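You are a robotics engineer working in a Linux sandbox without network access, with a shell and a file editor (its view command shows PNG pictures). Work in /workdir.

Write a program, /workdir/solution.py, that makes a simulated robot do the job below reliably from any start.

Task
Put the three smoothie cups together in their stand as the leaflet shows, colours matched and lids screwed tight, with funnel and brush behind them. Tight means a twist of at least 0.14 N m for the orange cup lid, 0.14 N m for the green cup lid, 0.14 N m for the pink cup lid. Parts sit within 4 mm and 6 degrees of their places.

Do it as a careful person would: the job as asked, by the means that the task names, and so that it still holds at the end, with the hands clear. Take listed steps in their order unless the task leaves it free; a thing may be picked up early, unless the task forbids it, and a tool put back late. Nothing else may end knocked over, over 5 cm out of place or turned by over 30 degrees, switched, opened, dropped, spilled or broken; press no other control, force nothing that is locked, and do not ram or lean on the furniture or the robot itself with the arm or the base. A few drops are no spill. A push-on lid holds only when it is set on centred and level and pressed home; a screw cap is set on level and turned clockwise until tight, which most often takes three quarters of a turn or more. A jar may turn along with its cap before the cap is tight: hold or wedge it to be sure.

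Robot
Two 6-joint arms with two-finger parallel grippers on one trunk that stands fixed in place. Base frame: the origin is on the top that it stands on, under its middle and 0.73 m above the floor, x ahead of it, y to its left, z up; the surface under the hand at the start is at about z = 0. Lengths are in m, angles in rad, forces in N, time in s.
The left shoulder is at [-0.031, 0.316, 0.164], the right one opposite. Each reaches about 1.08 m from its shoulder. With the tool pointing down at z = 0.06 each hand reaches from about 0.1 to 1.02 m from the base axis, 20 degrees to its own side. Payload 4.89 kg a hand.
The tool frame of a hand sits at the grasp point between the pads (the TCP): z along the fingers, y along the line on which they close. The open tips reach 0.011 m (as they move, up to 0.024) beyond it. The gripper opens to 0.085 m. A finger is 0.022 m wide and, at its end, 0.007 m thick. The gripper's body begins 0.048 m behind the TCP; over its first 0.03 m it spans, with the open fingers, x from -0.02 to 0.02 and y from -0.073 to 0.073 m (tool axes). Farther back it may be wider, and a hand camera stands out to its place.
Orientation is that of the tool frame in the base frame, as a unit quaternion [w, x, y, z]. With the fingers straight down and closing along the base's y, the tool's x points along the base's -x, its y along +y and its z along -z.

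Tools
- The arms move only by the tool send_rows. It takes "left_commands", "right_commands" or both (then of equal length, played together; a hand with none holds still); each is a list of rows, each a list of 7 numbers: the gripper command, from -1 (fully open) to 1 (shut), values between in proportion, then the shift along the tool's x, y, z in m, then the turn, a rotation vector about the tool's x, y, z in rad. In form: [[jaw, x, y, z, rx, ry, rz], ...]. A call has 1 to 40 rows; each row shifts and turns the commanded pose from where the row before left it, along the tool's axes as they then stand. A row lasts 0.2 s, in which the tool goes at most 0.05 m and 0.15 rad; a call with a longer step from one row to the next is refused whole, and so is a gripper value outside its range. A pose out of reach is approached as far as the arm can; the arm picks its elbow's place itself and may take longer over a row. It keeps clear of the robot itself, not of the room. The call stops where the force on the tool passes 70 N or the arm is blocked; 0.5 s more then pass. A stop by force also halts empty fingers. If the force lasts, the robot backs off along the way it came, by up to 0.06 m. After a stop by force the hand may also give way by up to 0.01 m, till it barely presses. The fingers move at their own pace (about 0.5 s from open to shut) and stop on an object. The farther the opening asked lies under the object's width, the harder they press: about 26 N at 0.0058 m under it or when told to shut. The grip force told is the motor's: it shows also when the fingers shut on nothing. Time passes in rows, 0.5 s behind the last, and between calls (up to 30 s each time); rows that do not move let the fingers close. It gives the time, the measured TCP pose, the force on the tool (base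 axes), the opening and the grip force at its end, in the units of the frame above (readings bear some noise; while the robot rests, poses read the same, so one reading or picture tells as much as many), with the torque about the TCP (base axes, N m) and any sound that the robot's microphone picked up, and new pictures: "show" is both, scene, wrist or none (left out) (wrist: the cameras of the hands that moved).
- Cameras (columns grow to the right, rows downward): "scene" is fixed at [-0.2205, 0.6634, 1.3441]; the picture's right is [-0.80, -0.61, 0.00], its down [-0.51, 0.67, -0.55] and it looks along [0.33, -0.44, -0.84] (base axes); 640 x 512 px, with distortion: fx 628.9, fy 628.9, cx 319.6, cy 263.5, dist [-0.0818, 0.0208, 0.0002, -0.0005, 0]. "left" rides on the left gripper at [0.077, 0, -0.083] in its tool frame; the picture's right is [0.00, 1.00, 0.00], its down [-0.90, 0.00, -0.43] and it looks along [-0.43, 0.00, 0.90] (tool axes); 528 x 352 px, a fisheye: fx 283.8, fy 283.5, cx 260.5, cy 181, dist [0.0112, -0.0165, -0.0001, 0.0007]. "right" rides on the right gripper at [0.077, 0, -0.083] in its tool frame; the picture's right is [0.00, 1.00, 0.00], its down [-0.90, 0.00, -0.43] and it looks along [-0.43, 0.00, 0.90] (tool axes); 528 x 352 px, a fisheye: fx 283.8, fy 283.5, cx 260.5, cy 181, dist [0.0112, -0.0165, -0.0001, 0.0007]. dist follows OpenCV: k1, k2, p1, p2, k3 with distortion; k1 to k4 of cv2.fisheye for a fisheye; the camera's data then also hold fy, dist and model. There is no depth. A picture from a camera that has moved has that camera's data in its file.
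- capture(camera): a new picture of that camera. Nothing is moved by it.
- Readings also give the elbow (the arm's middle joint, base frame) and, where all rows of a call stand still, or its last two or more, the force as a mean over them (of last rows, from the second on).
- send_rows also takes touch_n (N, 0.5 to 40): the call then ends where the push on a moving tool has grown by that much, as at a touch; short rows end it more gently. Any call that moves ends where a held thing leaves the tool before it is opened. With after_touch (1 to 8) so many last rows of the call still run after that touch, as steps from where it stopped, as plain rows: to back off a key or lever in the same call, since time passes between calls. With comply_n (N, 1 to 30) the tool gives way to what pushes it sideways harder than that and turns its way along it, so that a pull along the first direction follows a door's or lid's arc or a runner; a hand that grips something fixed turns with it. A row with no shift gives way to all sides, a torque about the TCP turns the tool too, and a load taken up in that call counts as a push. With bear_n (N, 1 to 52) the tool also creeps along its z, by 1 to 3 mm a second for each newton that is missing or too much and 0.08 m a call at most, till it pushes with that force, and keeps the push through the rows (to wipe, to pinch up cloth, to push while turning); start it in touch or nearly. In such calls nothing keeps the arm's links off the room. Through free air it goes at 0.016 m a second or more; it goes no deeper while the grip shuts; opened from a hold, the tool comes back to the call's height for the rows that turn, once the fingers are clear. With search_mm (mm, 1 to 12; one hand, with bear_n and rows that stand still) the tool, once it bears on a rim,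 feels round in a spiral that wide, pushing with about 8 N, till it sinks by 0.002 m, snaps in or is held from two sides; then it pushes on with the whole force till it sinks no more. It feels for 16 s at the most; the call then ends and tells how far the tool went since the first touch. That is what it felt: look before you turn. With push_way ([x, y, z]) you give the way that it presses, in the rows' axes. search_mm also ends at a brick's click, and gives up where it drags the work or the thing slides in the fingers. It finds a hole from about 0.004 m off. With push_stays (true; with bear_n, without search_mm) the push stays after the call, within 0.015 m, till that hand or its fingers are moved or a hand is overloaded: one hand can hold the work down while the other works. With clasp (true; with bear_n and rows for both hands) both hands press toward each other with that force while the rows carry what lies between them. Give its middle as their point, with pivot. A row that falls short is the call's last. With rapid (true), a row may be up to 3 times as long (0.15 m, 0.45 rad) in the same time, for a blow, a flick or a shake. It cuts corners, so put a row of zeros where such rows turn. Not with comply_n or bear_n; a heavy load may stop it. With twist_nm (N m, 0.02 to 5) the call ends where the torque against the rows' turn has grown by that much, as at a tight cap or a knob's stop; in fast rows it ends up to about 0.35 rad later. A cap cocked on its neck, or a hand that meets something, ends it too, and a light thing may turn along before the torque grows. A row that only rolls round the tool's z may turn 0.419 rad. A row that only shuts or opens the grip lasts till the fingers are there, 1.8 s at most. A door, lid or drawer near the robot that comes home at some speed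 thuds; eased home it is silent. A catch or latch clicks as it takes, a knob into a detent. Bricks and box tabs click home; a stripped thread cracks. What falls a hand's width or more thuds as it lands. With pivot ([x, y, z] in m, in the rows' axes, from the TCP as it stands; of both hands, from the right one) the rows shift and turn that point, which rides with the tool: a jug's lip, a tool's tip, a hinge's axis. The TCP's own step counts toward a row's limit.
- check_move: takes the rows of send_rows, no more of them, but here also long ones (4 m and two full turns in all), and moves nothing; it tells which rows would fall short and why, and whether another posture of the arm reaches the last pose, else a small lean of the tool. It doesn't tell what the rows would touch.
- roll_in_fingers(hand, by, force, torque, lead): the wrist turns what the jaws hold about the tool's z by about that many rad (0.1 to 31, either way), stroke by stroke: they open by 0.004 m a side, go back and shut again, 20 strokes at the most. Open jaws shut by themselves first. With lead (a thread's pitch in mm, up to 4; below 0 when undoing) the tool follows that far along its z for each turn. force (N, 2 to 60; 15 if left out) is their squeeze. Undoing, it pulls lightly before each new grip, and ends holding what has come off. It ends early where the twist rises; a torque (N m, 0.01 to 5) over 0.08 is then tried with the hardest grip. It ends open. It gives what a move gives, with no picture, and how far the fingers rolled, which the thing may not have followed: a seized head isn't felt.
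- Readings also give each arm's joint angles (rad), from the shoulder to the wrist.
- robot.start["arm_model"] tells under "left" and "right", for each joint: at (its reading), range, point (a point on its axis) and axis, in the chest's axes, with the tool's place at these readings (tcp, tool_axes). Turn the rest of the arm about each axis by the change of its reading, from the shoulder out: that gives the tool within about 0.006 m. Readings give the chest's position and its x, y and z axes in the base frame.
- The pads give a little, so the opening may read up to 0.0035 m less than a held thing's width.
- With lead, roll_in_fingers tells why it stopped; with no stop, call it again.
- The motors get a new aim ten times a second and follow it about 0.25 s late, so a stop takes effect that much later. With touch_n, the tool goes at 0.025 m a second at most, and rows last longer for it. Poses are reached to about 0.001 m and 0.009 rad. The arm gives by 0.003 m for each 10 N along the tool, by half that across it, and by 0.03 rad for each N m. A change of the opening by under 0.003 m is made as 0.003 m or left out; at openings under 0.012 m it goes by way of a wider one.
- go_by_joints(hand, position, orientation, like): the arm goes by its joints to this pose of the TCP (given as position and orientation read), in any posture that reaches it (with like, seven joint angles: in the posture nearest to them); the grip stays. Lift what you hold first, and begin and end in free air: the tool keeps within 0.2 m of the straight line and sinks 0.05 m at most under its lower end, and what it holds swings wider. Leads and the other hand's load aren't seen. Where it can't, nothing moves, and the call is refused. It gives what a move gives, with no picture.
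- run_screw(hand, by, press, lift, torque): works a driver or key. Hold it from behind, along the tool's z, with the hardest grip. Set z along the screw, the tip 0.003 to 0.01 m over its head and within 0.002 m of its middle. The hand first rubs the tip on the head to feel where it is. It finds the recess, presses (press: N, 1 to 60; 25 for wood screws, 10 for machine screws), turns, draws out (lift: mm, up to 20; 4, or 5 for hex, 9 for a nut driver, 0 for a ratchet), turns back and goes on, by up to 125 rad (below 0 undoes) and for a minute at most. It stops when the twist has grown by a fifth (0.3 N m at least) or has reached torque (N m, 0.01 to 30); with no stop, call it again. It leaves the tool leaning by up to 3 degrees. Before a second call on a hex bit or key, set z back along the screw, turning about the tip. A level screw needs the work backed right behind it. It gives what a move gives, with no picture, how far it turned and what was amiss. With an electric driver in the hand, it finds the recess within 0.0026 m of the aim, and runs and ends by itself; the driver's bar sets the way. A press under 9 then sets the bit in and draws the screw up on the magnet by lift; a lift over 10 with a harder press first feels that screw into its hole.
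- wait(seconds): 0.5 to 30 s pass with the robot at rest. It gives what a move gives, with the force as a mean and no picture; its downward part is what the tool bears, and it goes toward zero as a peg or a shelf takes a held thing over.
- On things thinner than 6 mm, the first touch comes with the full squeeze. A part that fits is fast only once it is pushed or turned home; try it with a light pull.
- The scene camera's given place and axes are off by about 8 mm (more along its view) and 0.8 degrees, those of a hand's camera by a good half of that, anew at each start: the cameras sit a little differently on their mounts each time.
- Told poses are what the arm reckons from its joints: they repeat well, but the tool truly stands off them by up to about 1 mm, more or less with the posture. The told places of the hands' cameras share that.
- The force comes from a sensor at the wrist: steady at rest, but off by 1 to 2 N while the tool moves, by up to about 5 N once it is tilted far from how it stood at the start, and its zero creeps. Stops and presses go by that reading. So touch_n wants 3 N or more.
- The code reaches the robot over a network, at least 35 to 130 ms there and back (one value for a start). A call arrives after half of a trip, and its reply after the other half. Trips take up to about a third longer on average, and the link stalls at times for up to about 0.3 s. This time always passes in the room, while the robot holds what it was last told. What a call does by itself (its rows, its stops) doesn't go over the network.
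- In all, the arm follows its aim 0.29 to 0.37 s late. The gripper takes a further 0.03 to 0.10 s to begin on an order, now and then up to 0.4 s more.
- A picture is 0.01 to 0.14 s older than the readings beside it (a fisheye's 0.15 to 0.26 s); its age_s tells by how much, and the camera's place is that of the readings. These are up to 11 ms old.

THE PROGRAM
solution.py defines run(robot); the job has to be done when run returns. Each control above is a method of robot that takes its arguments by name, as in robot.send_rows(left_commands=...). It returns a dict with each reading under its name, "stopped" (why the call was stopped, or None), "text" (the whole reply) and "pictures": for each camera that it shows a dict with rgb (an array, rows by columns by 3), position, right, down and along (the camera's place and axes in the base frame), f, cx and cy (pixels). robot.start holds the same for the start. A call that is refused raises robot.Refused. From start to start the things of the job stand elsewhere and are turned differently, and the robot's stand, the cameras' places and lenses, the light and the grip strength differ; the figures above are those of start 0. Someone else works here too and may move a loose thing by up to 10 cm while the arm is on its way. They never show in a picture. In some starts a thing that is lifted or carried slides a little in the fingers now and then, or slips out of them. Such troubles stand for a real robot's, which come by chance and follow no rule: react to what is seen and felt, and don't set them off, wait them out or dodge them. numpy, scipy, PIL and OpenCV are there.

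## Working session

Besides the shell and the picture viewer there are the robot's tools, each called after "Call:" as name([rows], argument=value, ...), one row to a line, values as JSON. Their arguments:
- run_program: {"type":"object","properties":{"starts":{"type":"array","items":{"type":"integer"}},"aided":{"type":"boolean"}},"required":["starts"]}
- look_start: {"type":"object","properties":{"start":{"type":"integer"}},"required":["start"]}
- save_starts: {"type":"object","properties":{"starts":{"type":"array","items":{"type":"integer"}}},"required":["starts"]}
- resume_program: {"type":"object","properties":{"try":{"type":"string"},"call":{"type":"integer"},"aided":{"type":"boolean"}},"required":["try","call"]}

Start 0 reads:
clock: 0.0
left_position: [0.3863, -0.0416, 0.343]
left_orientation: [0.0, 0.0, 1.0, 0.0]
left_force: [0.0, 0.0, 0.0]
left_ft_torque: [0.0, 0.0, 0.0]
left_finger_gap: 0.0853
left_grip_force: 0.0
left_joint angles: [0.717, 0.134, 0.0, 1.436, 1.571, 1.571, 0.716]
left_elbow: [0.0981, 0.377, 0.5848]
right_position: [0.3971, -0.3961, 0.321]
right_orientation: [0.0, -0.001, 1.0, 0.001]
right_force: [0.0, 0.0, 0.0]
right_ft_torque: [0.0, 0.0, 0.0]
right_finger_gap: 0.0853
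right_grip_force: 0.1
right_joint angles: [-0.339, -0.442, 0.0, 1.974, 1.532, 1.571, -0.339]
right_elbow: [-0.1091, -0.353, 0.548]
chest position: [-0.0002, -0.0001, 0.1641]
chest axes: [[1.0, 0.0004, 0.0], [-0.0004, 1.0, 0.0], [0.0, 0.0, 1.0]]
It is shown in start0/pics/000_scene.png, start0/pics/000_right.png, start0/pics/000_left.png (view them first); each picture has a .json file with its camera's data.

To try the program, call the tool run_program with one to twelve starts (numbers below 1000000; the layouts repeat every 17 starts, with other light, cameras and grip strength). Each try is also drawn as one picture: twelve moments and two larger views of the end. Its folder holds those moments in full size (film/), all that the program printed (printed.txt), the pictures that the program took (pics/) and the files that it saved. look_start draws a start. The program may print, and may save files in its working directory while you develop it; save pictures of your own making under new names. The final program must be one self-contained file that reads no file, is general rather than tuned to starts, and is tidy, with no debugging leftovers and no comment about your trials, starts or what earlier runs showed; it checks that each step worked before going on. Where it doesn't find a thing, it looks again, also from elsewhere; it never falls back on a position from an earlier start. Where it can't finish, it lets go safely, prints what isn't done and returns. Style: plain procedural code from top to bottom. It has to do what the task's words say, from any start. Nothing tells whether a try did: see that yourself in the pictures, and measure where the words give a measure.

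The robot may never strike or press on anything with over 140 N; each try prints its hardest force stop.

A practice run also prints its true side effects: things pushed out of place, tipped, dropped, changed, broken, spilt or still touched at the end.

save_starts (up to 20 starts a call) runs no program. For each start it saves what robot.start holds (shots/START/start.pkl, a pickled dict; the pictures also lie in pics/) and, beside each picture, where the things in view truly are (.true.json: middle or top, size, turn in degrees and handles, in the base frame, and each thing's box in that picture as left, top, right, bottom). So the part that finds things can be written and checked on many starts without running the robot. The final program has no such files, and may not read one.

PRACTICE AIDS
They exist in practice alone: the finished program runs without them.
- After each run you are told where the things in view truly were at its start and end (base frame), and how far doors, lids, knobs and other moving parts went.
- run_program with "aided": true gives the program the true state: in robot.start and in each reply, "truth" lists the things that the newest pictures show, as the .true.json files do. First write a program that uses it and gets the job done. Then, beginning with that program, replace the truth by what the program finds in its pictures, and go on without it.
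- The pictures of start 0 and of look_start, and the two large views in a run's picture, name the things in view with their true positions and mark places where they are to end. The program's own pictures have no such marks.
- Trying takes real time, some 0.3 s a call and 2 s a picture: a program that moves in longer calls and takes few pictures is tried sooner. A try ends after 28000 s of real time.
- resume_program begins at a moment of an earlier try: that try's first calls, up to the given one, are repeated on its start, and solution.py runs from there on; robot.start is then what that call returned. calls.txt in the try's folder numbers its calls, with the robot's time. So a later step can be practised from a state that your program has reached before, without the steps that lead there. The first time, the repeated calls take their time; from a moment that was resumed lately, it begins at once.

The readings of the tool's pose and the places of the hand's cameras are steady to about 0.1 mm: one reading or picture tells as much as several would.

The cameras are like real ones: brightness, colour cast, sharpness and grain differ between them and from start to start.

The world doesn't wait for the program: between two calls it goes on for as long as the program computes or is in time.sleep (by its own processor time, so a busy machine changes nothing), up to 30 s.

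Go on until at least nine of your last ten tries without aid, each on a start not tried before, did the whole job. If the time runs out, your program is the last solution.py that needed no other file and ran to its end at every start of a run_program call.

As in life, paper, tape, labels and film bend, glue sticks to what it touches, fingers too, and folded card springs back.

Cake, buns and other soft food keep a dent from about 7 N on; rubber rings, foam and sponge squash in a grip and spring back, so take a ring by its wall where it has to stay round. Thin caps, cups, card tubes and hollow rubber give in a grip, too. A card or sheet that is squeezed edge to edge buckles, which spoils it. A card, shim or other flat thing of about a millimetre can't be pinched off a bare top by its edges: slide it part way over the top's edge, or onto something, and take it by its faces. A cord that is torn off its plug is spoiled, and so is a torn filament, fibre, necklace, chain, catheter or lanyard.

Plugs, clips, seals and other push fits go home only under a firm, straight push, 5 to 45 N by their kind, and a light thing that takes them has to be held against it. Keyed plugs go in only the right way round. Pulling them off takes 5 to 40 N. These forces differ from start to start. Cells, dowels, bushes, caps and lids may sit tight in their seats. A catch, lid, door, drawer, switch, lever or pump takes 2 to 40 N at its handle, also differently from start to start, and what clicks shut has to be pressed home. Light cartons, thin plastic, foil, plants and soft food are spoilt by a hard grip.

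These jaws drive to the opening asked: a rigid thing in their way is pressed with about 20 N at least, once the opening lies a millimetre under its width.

```bash
cd /workdir; ls -laR . | head -50; for f in start0/pics/*.json; do echo $f; cat $f; echo; done; nproc; free -g; python3 -V; pip list 2>/dev/null | head -50
```

```text
.:
total 16
drwxr-xr-x  4 agent agent 4096 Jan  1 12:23 .
drwxr-xr-x 22 root  root  4096 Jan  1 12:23 ..
drwxr-xr-x  2 agent agent 4096 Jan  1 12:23 pics
drwxr-xr-x  3 agent agent 4096 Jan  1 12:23 start0

./pics:
total 8
drwxr-xr-x 2 agent agent 4096 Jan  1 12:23 .
drwxr-xr-x 4 agent agent 4096 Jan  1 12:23 ..

./start0:
total 12
drwxr-xr-x 3 agent agent 4096 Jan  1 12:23 .
drwxr-xr-x 4 agent agent 4096 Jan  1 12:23 ..
drwxr-xr-x 2 agent agent 4096 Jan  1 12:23 pics

./start0/pics:
total 1076
drwxr-xr-x 2 agent agent   4096 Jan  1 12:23 .
drwxr-xr-x 3 agent agent   4096 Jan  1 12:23 ..
-rw-r--r-- 1 agent agent    267 Jan  1  1970 000_left.json
-rw-r--r-- 1 agent agent 301710 Jan  1  1970 000_left.png
-rw-r--r-- 1 agent agent    270 Jan  1  1970 000_right.json
-rw-r--r-- 1 agent agent 283494 Jan  1  1970 000_right.png
-rw-r--r-- 1 agent agent    279 Jan  1  1970 000_scene.json
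-rw-r--r-- 1 agent agent 488095 Jan  1  1970 000_scene.png
start0/pics/000_left.json
{"position": [0.3089, -0.0423, 0.4264], "right": [0.0007, 1.0, 0.0], "down": [0.9028, -0.0007, 0.43], "along": [0.43, -0.0002, -0.9028], "f": 283.8, "cx": 260.5, "cy": 181.0, "fy": 283.5, "dist": [0.0112, -0.0165, -0.0001, 0.0007], "model": "fisheye", "age_s": 0.252}
start0/pics/000_right.json
{"position": [0.3211, -0.3968, 0.4043], "right": [-0.0004, 1.0, 0.0007], "down": [0.9031, 0.0, 0.4294], "along": [0.4294, 0.0008, -0.9031], "f": 283.8, "cx": 260.5, "cy": 181.0, "fy": 283.5, "dist": [0.0112, -0.0165, -0.0001, 0.0007], "model": "fisheye", "age_s": 0.204}
start0/pics/000_scene.json
{"position": [-0.2205, 0.6634, 1.3441], "right": [-0.7956, -0.6058, 0.0], "down": [-0.5068, 0.6656, -0.5478], "along": [0.3319, -0.4359, -0.8366], "f": 628.9, "cx": 319.6, "cy": 263.5, "fy": 628.9, "dist": [-0.0818, 0.0208, 0.0002, -0.0005, 0], "model": "radial", "age_s": 0.045}
2
               total        used        free      shared  buff/cache   available
Mem:               3           0           3           0           0           3
Swap:              0           0           0
Python 3.13.15
```

View /workdir/start0/pics/000_scene.png

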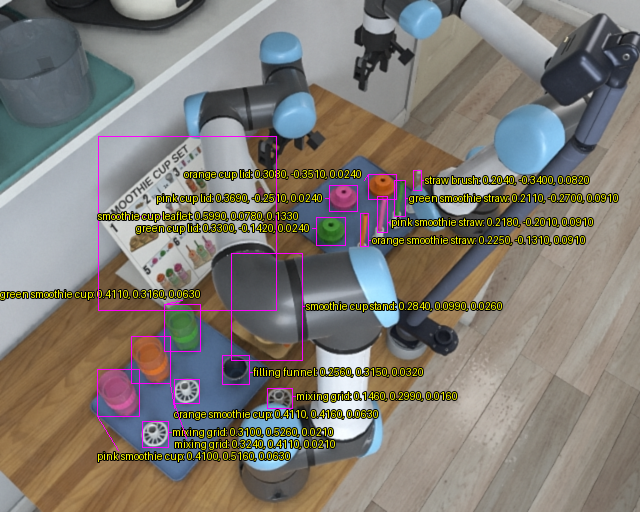

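View /workdir/start0/pics/000_right.png

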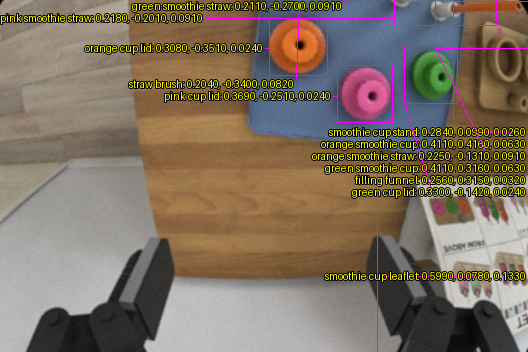

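View /workdir/start0/pics/000_left.png

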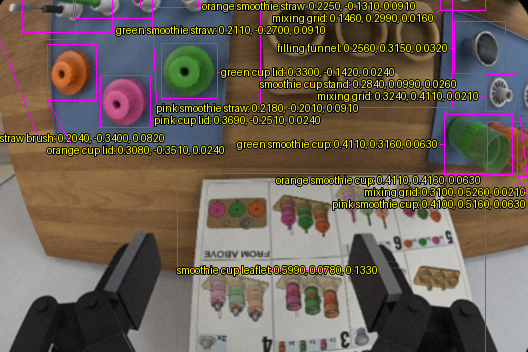

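Call:
save_starts(starts=[0,1,2,3,4,5,6,7,8,9,10,11,12,13,14,15,16])

```text
shots/0: start.pkl, pics/000_scene.true.json, pics/000_right.true.json, pics/000_left.true.json
shots/1: start.pkl, pics/000_scene.true.json, pics/000_right.true.json, pics/000_left.true.json
shots/2: start.pkl, pics/000_scene.true.json, pics/000_right.true.json, pics/000_left.true.json
shots/3: start.pkl, pics/000_scene.true.json, pics/000_right.true.json, pics/000_left.true.json
shots/4: start.pkl, pics/000_scene.true.json, pics/000_right.true.json, pics/000_left.true.json
shots/5: start.pkl, pics/000_scene.true.json, pics/000_right.true.json, pics/000_left.true.json
shots/6: start.pkl, pics/000_scene.true.json, pics/000_right.true.json, pics/000_left.true.json
shots/7: start.pkl, pics/000_scene.true.json, pics/000_right.true.json, pics/000_left.true.json
shots/8: start.pkl, pics/000_scene.true.json, pics/000_right.true.json, pics/000_left.true.json
shots/9: start.pkl, pics/000_scene.true.json, pics/000_right.true.json, pics/000_left.true.json
shots/10: start.pkl, pics/000_scene.true.json, pics/000_right.true.json, pics/000_left.true.json
shots/11: start.pkl, pics/000_scene.true.json, pics/000_right.true.json, pics/000_left.true.json
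shots/12: start.pkl, pics/000_scene.true.json, pics/000_right.true.json, pics/000_left.true.json
shots/13: start.pkl, pics/000_scene.true.json, pics/000_right.true.json, pics/000_left.true.json
shots/14: start.pkl, pics/000_scene.true.json, pics/000_right.true.json, pics/000_left.true.json
shots/15: start.pkl, pics/000_scene.true.json, pics/000_right.true.json, pics/000_left.true.json
shots/16: start.pkl, pics/000_scene.true.json, pics/000_right.true.json, pics/000_left.true.json
```

```bash
cd /workdir; ls -R shots/0; cat shots/0/pics/000_scene.true.json; echo; python3 -c "
import pickle
s=pickle.load(open('shots/0/start.pkl','rb'))
for k,v in s.items():
    if k=='pictures':
        for c,p in v.items(): print(c,{a:(b if a!='rgb' else b.shape) for a,b in p.items()})
    else: print(k,':',v)
"; python3 -c "
import numpy, scipy, cv2, PIL; print(numpy.__version__, scipy.__version__, cv2.__version__, PIL.__version__)"; python3 -c "import matplotlib"; python3 -c "import sklearn"; python3 -c "import torch";  python3 -c "import mujoco"
```

```text
shots/0:
pics
start.pkl

shots/0/pics:
000_left.json
000_left.png
000_left.true.json
000_right.json
000_right.png
000_right.true.json
000_scene.json
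000_scene.png
000_scene.true.json
{"time_s": 0.0, "things": [{"name": "smoothie cup stand", "centre": [0.284, 0.099, 0.026], "size": [0.27, 0.152, 0.051], "yaw": -87.0, "tilt": 0, "foot_top_z": [0.0, 0.051], "box": [231, 253, 302, 360]}, {"name": "orange smoothie cup", "centre": [0.411, 0.416, 0.063], "size": [0.066, 0.066, 0.115], "yaw": -90.0, "tilt": 0, "foot_top_z": [0.005, 0.12], "box": [131, 336, 170, 383]}, {"name": "mixing grid", "centre": [0.31, 0.526, 0.021], "size": [0.057, 0.057, 0.032], "yaw": -90.0, "tilt": 0, "foot_top_z": [0.005, 0.037], "box": [142, 421, 168, 447]}, {"name": "orange smoothie straw", "centre": [0.225, -0.131, 0.091], "size": [0.011, 0.011, 0.172], "yaw": -96.0, "tilt": 0, "foot_top_z": [0.005, 0.177], "box": [360, 213, 368, 246]}, {"name": "green smoothie cup", "centre": [0.411, 0.316, 0.063], "size": [0.066, 0.066, 0.115], "yaw": -90.0, "tilt": 0, "foot_top_z": [0.005, 0.12], "box": [164, 304, 200, 351]}, {"name": "mixing grid", "centre": [0.146, 0.299, 0.016], "size": [0.057, 0.057, 0.032], "yaw": 156.0, "tilt": 0, "foot_top_z": [0.0, 0.032], "box": [267, 388, 292, 408]}, {"name": "green smoothie straw", "centre": [0.211, -0.27, 0.091], "size": [0.011, 0.011, 0.172], "yaw": -96.0, "tilt": 0, "foot_top_z": [0.005, 0.177], "box": [394, 180, 405, 216]}, {"name": "pink smoothie cup", "centre": [0.41, 0.516, 0.063], "size": [0.066, 0.066, 0.115], "yaw": -90.0, "tilt": 0, "foot_top_z": [0.005, 0.12], "box": [97, 369, 139, 416]}, {"name": "mixing grid", "centre": [0.324, 0.411, 0.021], "size": [0.057, 0.057, 0.032], "yaw": 60.0, "tilt": 0, "foot_top_z": [0.005, 0.037], "box": [174, 379, 199, 403]}, {"name": "pink smoothie straw", "centre": [0.218, -0.201, 0.091], "size": [0.011, 0.011, 0.172], "yaw": -96.0, "tilt": 0, "foot_top_z": [0.005, 0.177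], "box": [377, 196, 387, 232]}, {"name": "filling funnel", "centre": [0.256, 0.315, 0.032], "size": [0.058, 0.058, 0.054], "yaw": -90.0, "tilt": 0, "foot_top_z": [0.005, 0.059], "box": [222, 355, 249, 384]}, {"name": "straw brush", "centre": [0.204, -0.34, 0.082], "size": [0.012, 0.012, 0.154], "yaw": -96.0, "tilt": 0, "foot_top_z": [0.005, 0.159], "box": [413, 170, 421, 190]}, {"name": "orange cup lid", "centre": [0.308, -0.351, 0.024], "size": [0.074, 0.074, 0.038], "yaw": -96.0, "tilt": 0, "foot_top_z": [0.005, 0.043], "box": [368, 174, 396, 199]}, {"name": "green cup lid", "centre": [0.33, -0.142, 0.024], "size": [0.074, 0.074, 0.038], "yaw": -96.0, "tilt": 0, "foot_top_z": [0.005, 0.043], "box": [316, 217, 345, 245]}, {"name": "pink cup lid", "centre": [0.369, -0.251, 0.024], "size": [0.074, 0.074, 0.038], "yaw": -96.0, "tilt": 0, "foot_top_z": [0.005, 0.043], "box": [329, 185, 357, 211]}, {"name": "smoothie cup leaflet", "centre": [0.599, 0.078, 0.133], "size": [0.42, 0.193, 0.265], "yaw": -88.0, "tilt": 0, "foot_top_z": [0.0, 0.265], "box": [98, 136, 276, 310]}]}
stopped : None
text : clock: 0.0
left_position: [0.3863, -0.0416, 0.343]
left_orientation: [0.0, 0.0, 1.0, 0.0]
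left_force: [0.0, 0.0, 0.0]
left_ft_torque: [0.0, 0.0, 0.0]
left_finger_gap: 0.0853
left_grip_force: 0.0
left_joint angles: [0.717, 0.134, 0.0, 1.436, 1.571, 1.571, 0.716]
left_elbow: [0.0981, 0.377, 0.5848]
right_position: [0.3971, -0.3961, 0.321]
right_orientation: [0.0, -0.001, 1.0, 0.001]
right_force: [0.0, 0.0, 0.0]
right_ft_torque: [0.0, 0.0, 0.0]
right_finger_gap: 0.0853
right_grip_force: 0.1
right_joint angles: [-0.339, -0.442, 0.0, 1.974, 1.532, 1.571, -0.339]
right_elbow: [-0.1091, -0.353, 0.548]
chest position: [-0.0002, -0.0001, 0.1641]
chest axes: [[1.0, 0.0004, 0.0], [-0.0004, 1.0, 0.0], [0.0, 0.0, 1.0]]
clock : 0.0
left_position : [0.3863, -0.0416, 0.343]
left_orientation : [0.0, 0.0, 1.0, 0.0]
left_force : [0.0, 0.0, 0.0]
left_ft_torque : [0.0, 0.0, 0.0]
left_finger_gap : 0.0853
left_grip_force : 0.0
left_joint angles : [0.717, 0.134, 0.0, 1.436, 1.571, 1.571, 0.716]
left_elbow : [0.0981, 0.377, 0.5848]
right_position : [0.3971, -0.3961, 0.321]
right_orientation : [0.0, -0.001, 1.0, 0.001]
right_force : [0.0, 0.0, 0.0]
right_ft_torque : [0.0, 0.0, 0.0]
right_finger_gap : 0.0853
right_grip_force : 0.1
right_joint angles : [-0.339, -0.442, 0.0, 1.974, 1.532, 1.571, -0.339]
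right_elbow : [-0.1091, -0.353, 0.548]
chest position : [-0.0002, -0.0001, 0.1641]
chest axes : [[1.0, 0.0004, 0.0], [-0.0004, 1.0, 0.0], [0.0, 0.0, 1.0]]
scene {'position': array([-0.2205,  0.6634,  1.3441]), 'right': array([-0.7956, -0.6058,  0.    ]), 'down': array([-0.5068,  0.6656, -0.5478]), 'along': array([ 0.3319, -0.4359, -0.8366]), 'f': 628.9, 'cx': 319.6, 'cy': 263.5, 'fy': 628.9, 'dist': array([-0.0818,  0.0208,  0.0002, -0.0005,  0.    ]), 'model': 'radial', 'age_s': 0.045, 'rgb': (512, 640, 3)}
right {'position': array([ 0.3211, -0.3968,  0.4043]), 'right': array([-4.e-04,  1.e+00,  7.e-04]), 'down': array([0.9031, 0.    , 0.4294]), 'along': array([ 4.294e-01,  8.000e-04, -9.031e-01]), 'f': 283.8, 'cx': 260.5, 'cy': 181.0, 'fy': 283.5, 'dist': array([ 0.0112, -0.0165, -0.0001,  0.0007]), 'model': 'fisheye', 'age_s': 0.204, 'rgb': (352, 528, 3)}
left {'position': array([ 0.3089, -0.0423,  0.4264]), 'right': array([7.e-04, 1.e+00, 0.e+00]), 'down': array([ 9.028e-01, -7.000e-04,  4.300e-01]), 'along': array([ 4.300e-01, -2.000e-04, -9.028e-01]), 'f': 283.8, 'cx': 260.5, 'cy': 181.0, 'fy': 283.5, 'dist': array([ 0.0112, -0.0165, -0.0001,  0.0007]), 'model': 'fisheye', 'age_s': 0.252, 'rgb': (352, 528, 3)}
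arm_model : {'left': {'at': [0.71663, 0.13491, 0.0, 1.43623, 1.57097, 1.57132, 0.71593], 'range': [[-2.96706, 2.96706], [-1.65806, 1.95477], [0.0, 0.0], [0.03491, 2.86234], [-1.15192, 4.76475], [-2.96706, 2.96706], [-3.05433, 3.05433]], 'point': [[0.06, 0.42, 0.0], [-0.0306, 0.3159, 0.0], [-0.0306, 0.3159, 0.0], [0.0985, 0.3772, 0.4212], [0.3941, 0.1197, 0.421], [0.3107, 0.0239, 0.421], [0.3861, -0.0417, 0.321]], 'axis': [[0.0, 0.0, -1.0], [0.6569, 0.754, 0.0], [0.0, 0.0, 0.0], [0.6569, 0.754, 0.0], [-0.6569, -0.754, 0.0], [0.754, -0.6569, -0.0001], [-0.0003, -0.0004, 1.0]], 'slides': [False, False, False, False, False, False, False], 'tcp': [0.3861, -0.0417, 0.179], 'tool_axes': [[-1.0, 0.0007, -0.0003], [0.0007, 1.0, 0.0004], [0.0003, 0.0004, -1.0]]}, 'right': {'at': [-0.33824, -0.44087, 0.0, 1.97379, 1.53188, 1.5701, -0.33877], 'range': [[-2.96706, 2.96706], [-1.65806, 1.95477], [0.0, 0.0], [0.03491, 2.86234], [-1.15192, 4.76475], [-2.96706, 2.96706], [-3.05433, 3.05433]], 'point': [[0.06, -0.42, 0.0], [0.1058, -0.2898, 0.0], [0.1058, -0.2898, 0.0], [-0.1087, -0.3532, 0.3844], [0.2608, -0.4832, 0.3993], [0.3029, -0.3634, 0.3993], [0.3972, -0.3965, 0.2992]], 'axis': [[0.0, 0.0, 1.0], [0.3318, 0.9433, 0.0], [0.0, 0.0, 0.0], [0.3318, 0.9433, 0.0], [-0.3318, -0.9433, 0.0], [-0.9433, 0.3318, 0.001], [-0.0007, 0.0009, -1.0]], 'slides': [False, False, False, False, False, False, False], 'tcp': [0.3971, -0.3964, 0.1571], 'tool_axes': [[-1.0, -0.0005, 0.0007], [-0.0005, 1.0, 0.0009], [-0.0007, 0.0009, -1.0]]}}
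2.3.5 1.16.1 4.12.0 12.3.0Traceback (most recent call last):
  File "<string>", line 1, in <module>
    import matplotlib
ModuleNotFoundError: No module named 'matplotlib'
Traceback (most recent call last):
  File "<string>", line 1, in <module>
    import sklearn
ModuleNotFoundError: No module named 'sklearn'
Traceback (most recent call last):
  File "<string>", line 1, in <module>
    import torch
ModuleNotFoundError: No module named 'torch'
```

```bash
cd /workdir; mkdir -p tmp; cat > tmp/mont.py <<'E'
import sys, cv2, numpy as np
def mont(files, out, cols, scale=1.0):
    ims=[cv2.imread(f) for f in files]
    ims=[cv2.resize(i,None,fx=scale,fy=scale,interpolation=cv2.INTER_CUBIC if scale>1 else cv2.INTER_AREA) for i in ims]
    h=max(i.shape[0] for i in ims); w=max(i.shape[1] for i in ims)
    rows=(len(ims)+cols-1)//cols
    M=np.zeros((rows*h,cols*w,3),np.uint8)
    for k,i in enumerate(ims):
        M[k//cols*h:k//cols*h+i.shape[0],k%cols*w:k%cols*w+i.shape[1]]=i
    cv2.imwrite(out,M)
if __name__=='__main__':
    mont(sys.argv[4:],sys.argv[1],int(sys.argv[2]),float(sys.argv[3]))
E
python3 tmp/mont.py tmp/a.png 3 1 shots/{0,1,2,3,4,5}/pics/000_scene.png
python3 tmp/mont.py tmp/b.png 1 2.5 shots/0/pics/000_left.png
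python3 - <<'E'
import json
for s in range(17):
    print('--',s)
    seen={}
    for c in ['scene','left','right']:
        for t in json.load(open(f'shots/{s}/pics/000_{c}.true.json'))['things']:
            seen[(t['name'],tuple(t['centre']))]=t
    for k in sorted(seen):
        t=seen[k]; print('  ',t['name'],t['centre'],t['size'],t['yaw'],t['tilt'],t['foot_top_z'], [x for x in t if x not in ('name','centre','size','yaw','tilt','foot_top_z','box')])
    if s>2: break
E
```

```text
-- 0
   filling funnel [0.256, 0.315, 0.032] [0.058, 0.058, 0.054] -90.0 0 [0.005, 0.059] []
   green cup lid [0.33, -0.142, 0.024] [0.074, 0.074, 0.038] -96.0 0 [0.005, 0.043] []
   green smoothie cup [0.411, 0.316, 0.063] [0.066, 0.066, 0.115] -90.0 0 [0.005, 0.12] []
   green smoothie straw [0.211, -0.27, 0.091] [0.011, 0.011, 0.172] -96.0 0 [0.005, 0.177] []
   mixing grid [0.146, 0.299, 0.016] [0.057, 0.057, 0.032] 156.0 0 [0.0, 0.032] []
   mixing grid [0.31, 0.526, 0.021] [0.057, 0.057, 0.032] -90.0 0 [0.005, 0.037] []
   mixing grid [0.324, 0.411, 0.021] [0.057, 0.057, 0.032] 60.0 0 [0.005, 0.037] []
   orange cup lid [0.308, -0.351, 0.024] [0.074, 0.074, 0.038] -96.0 0 [0.005, 0.043] []
   orange smoothie cup [0.411, 0.416, 0.063] [0.066, 0.066, 0.115] -90.0 0 [0.005, 0.12] []
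   orange smoothie straw [0.225, -0.131, 0.091] [0.011, 0.011, 0.172] -96.0 0 [0.005, 0.177] []
   pink cup lid [0.369, -0.251, 0.024] [0.074, 0.074, 0.038] -96.0 0 [0.005, 0.043] []
   pink smoothie cup [0.41, 0.516, 0.063] [0.066, 0.066, 0.115] -90.0 0 [0.005, 0.12] []
   pink smoothie straw [0.218, -0.201, 0.091] [0.011, 0.011, 0.172] -96.0 0 [0.005, 0.177] []
   smoothie cup leaflet [0.599, 0.078, 0.133] [0.42, 0.193, 0.265] -88.0 0 [0.0, 0.265] []
   smoothie cup stand [0.284, 0.099, 0.026] [0.27, 0.152, 0.051] -87.0 0 [0.0, 0.051] []
   straw brush [0.204, -0.34, 0.082] [0.012, 0.012, 0.154] -96.0 0 [0.005, 0.159] []
-- 1
   filling funnel [0.226, 0.323, 0.032] [0.058, 0.058, 0.054] 9.0 0 [0.005, 0.059] []
   green cup lid [0.298, -0.12, 0.024] [0.074, 0.074, 0.038] -92.0 0 [0.005, 0.043] []
   green smoothie cup [0.355, 0.315, 0.063] [0.066, 0.066, 0.115] -90.0 0 [0.005, 0.12] []
   green smoothie straw [0.189, -0.257, 0.091] [0.011, 0.011, 0.172] -92.0 0 [0.005, 0.177] []
   mixing grid [0.109, 0.284, 0.016] [0.057, 0.057, 0.032] 90.0 0 [0.0, 0.032] []
   mixing grid [0.255, 0.525, 0.021] [0.057, 0.057, 0.032] -90.0 0 [0.005, 0.037] []
   mixing grid [0.272, 0.406, 0.021] [0.057, 0.057, 0.032] -5.0 0 [0.005, 0.037] []
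   orange cup lid [0.291, -0.33, 0.024] [0.074, 0.074, 0.038] -92.0 0 [0.005, 0.043] []
   orange smoothie cup [0.371, 0.403, 0.063] [0.066, 0.066, 0.115] 16.0 0 [0.005, 0.12] []
   orange smoothie straw [0.193, -0.117, 0.091] [0.011, 0.011, 0.172] -92.0 0 [0.005, 0.177] []
   pink cup lid [0.345, -0.227, 0.024] [0.074, 0.074, 0.038] -92.0 0 [0.005, 0.043] []
   pink smoothie cup [0.355, 0.515, 0.063] [0.066, 0.066, 0.115] -90.0 0 [0.005, 0.12] []
   pink smoothie straw [0.191, -0.187, 0.091] [0.011, 0.011, 0.172] -92.0 0 [0.005, 0.177] []
   smoothie cup fittings tray [0.285, -0.225, 0.025] [0.32, 0.28, 0.05] -92.0 0 [0.0, 0.05] []
   smoothie cup stand [0.289, 0.092, 0.026] [0.27, 0.152, 0.051] -91.0 0 [0.0, 0.051] []
   straw brush [0.186, -0.327, 0.082] [0.012, 0.012, 0.154] -92.0 0 [0.005, 0.159] []
-- 2
   filling funnel [0.25, 0.215, 0.032] [0.058, 0.058, 0.054] -90.0 0 [0.005, 0.059] []
   green cup lid [0.33, -0.237, 0.024] [0.074, 0.074, 0.038] -92.0 0 [0.005, 0.043] []
   green smoothie cup [0.413, 0.196, 0.063] [0.066, 0.066, 0.115] -79.0 0 [0.005, 0.12] []
   green smoothie straw [0.221, -0.373, 0.091] [0.011, 0.011, 0.172] -92.0 0 [0.005, 0.177] []
   mixing grid [0.089, 0.254, 0.016] [0.057, 0.057, 0.032] 61.0 0 [0.0, 0.032] []
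   mixing grid [0.305, 0.295, 0.021] [0.057, 0.057, 0.032] -90.0 0 [0.005, 0.037] []
   mixing grid [0.305, 0.425, 0.021] [0.057, 0.057, 0.032] -90.0 0 [0.005, 0.037] []
   orange cup lid [0.338, -0.458, 0.024] [0.074, 0.074, 0.038] -150.0 0 [0.005, 0.043] []
   orange smoothie cup [0.39, 0.294, 0.063] [0.066, 0.066, 0.115] 87.0 0 [0.005, 0.12] []
   orange smoothie straw [0.225, -0.233, 0.091] [0.011, 0.011, 0.172] -92.0 0 [0.005, 0.177] []
   pink cup lid [0.377, -0.343, 0.024] [0.074, 0.074, 0.038] -92.0 0 [0.005, 0.043] []
   pink smoothie cup [0.405, 0.415, 0.063] [0.066, 0.066, 0.115] -90.0 0 [0.005, 0.12] []
   pink smoothie straw [0.223, -0.303, 0.091] [0.011, 0.011, 0.172] -92.0 0 [0.005, 0.177] []
   smoothie cup leaflet [0.584, 0.001, 0.133] [0.42, 0.193, 0.265] -90.0 0 [0.0, 0.265] []
   smoothie cup stand [0.247, -0.002, 0.026] [0.27, 0.152, 0.051] -93.0 0 [0.0, 0.051] []
   straw brush [0.219, -0.443, 0.082] [0.012, 0.012, 0.154] -92.0 0 [0.005, 0.159] []
-- 3
   filling funnel [0.263, 0.198, 0.032] [0.058, 0.058, 0.054] 2.0 0 [0.005, 0.059] []
   green cup lid [0.308, -0.227, 0.024] [0.074, 0.074, 0.038] -82.0 0 [0.005, 0.043] []
   green smoothie cup [0.405, 0.215, 0.063] [0.066, 0.066, 0.115] -90.0 0 [0.005, 0.12] []
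   green smoothie straw [0.222, -0.38, 0.091] [0.011, 0.011, 0.172] -82.0 0 [0.005, 0.177] []
   mixing grid [0.094, 0.25, 0.016] [0.057, 0.057, 0.032] 46.0 0 [0.0, 0.032] []
   mixing grid [0.305, 0.295, 0.021] [0.057, 0.057, 0.032] -90.0 0 [0.005, 0.037] []
   mixing grid [0.317, 0.401, 0.021] [0.057, 0.057, 0.032] -169.0 0 [0.005, 0.037] []
   orange cup lid [0.335, -0.435, 0.024] [0.074, 0.074, 0.038] -82.0 0 [0.005, 0.043] []
   orange smoothie cup [0.405, 0.315, 0.063] [0.066, 0.066, 0.115] -90.0 0 [0.005, 0.12] []
   orange smoothie straw [0.204, -0.241, 0.091] [0.011, 0.011, 0.172] -82.0 0 [0.005, 0.177] []
   pink cup lid [0.371, -0.324, 0.024] [0.074, 0.074, 0.038] -82.0 0 [0.005, 0.043] []
   pink smoothie cup [0.405, 0.415, 0.063] [0.066, 0.066, 0.115] -90.0 0 [0.005, 0.12] []
   pink smoothie straw [0.213, -0.31, 0.091] [0.011, 0.011, 0.172] -82.0 0 [0.005, 0.177] []
   smoothie cup fittings tray [0.312, -0.332, 0.025] [0.32, 0.28, 0.05] -82.0 0 [0.0, 0.05] []
   smoothie cup stand [0.28, 0.0, 0.026] [0.27, 0.152, 0.051] -90.0 0 [0.0, 0.051] []
   straw brush [0.231, -0.449, 0.082] [0.012, 0.012, 0.154] -82.0 0 [0.005, 0.159] []
```

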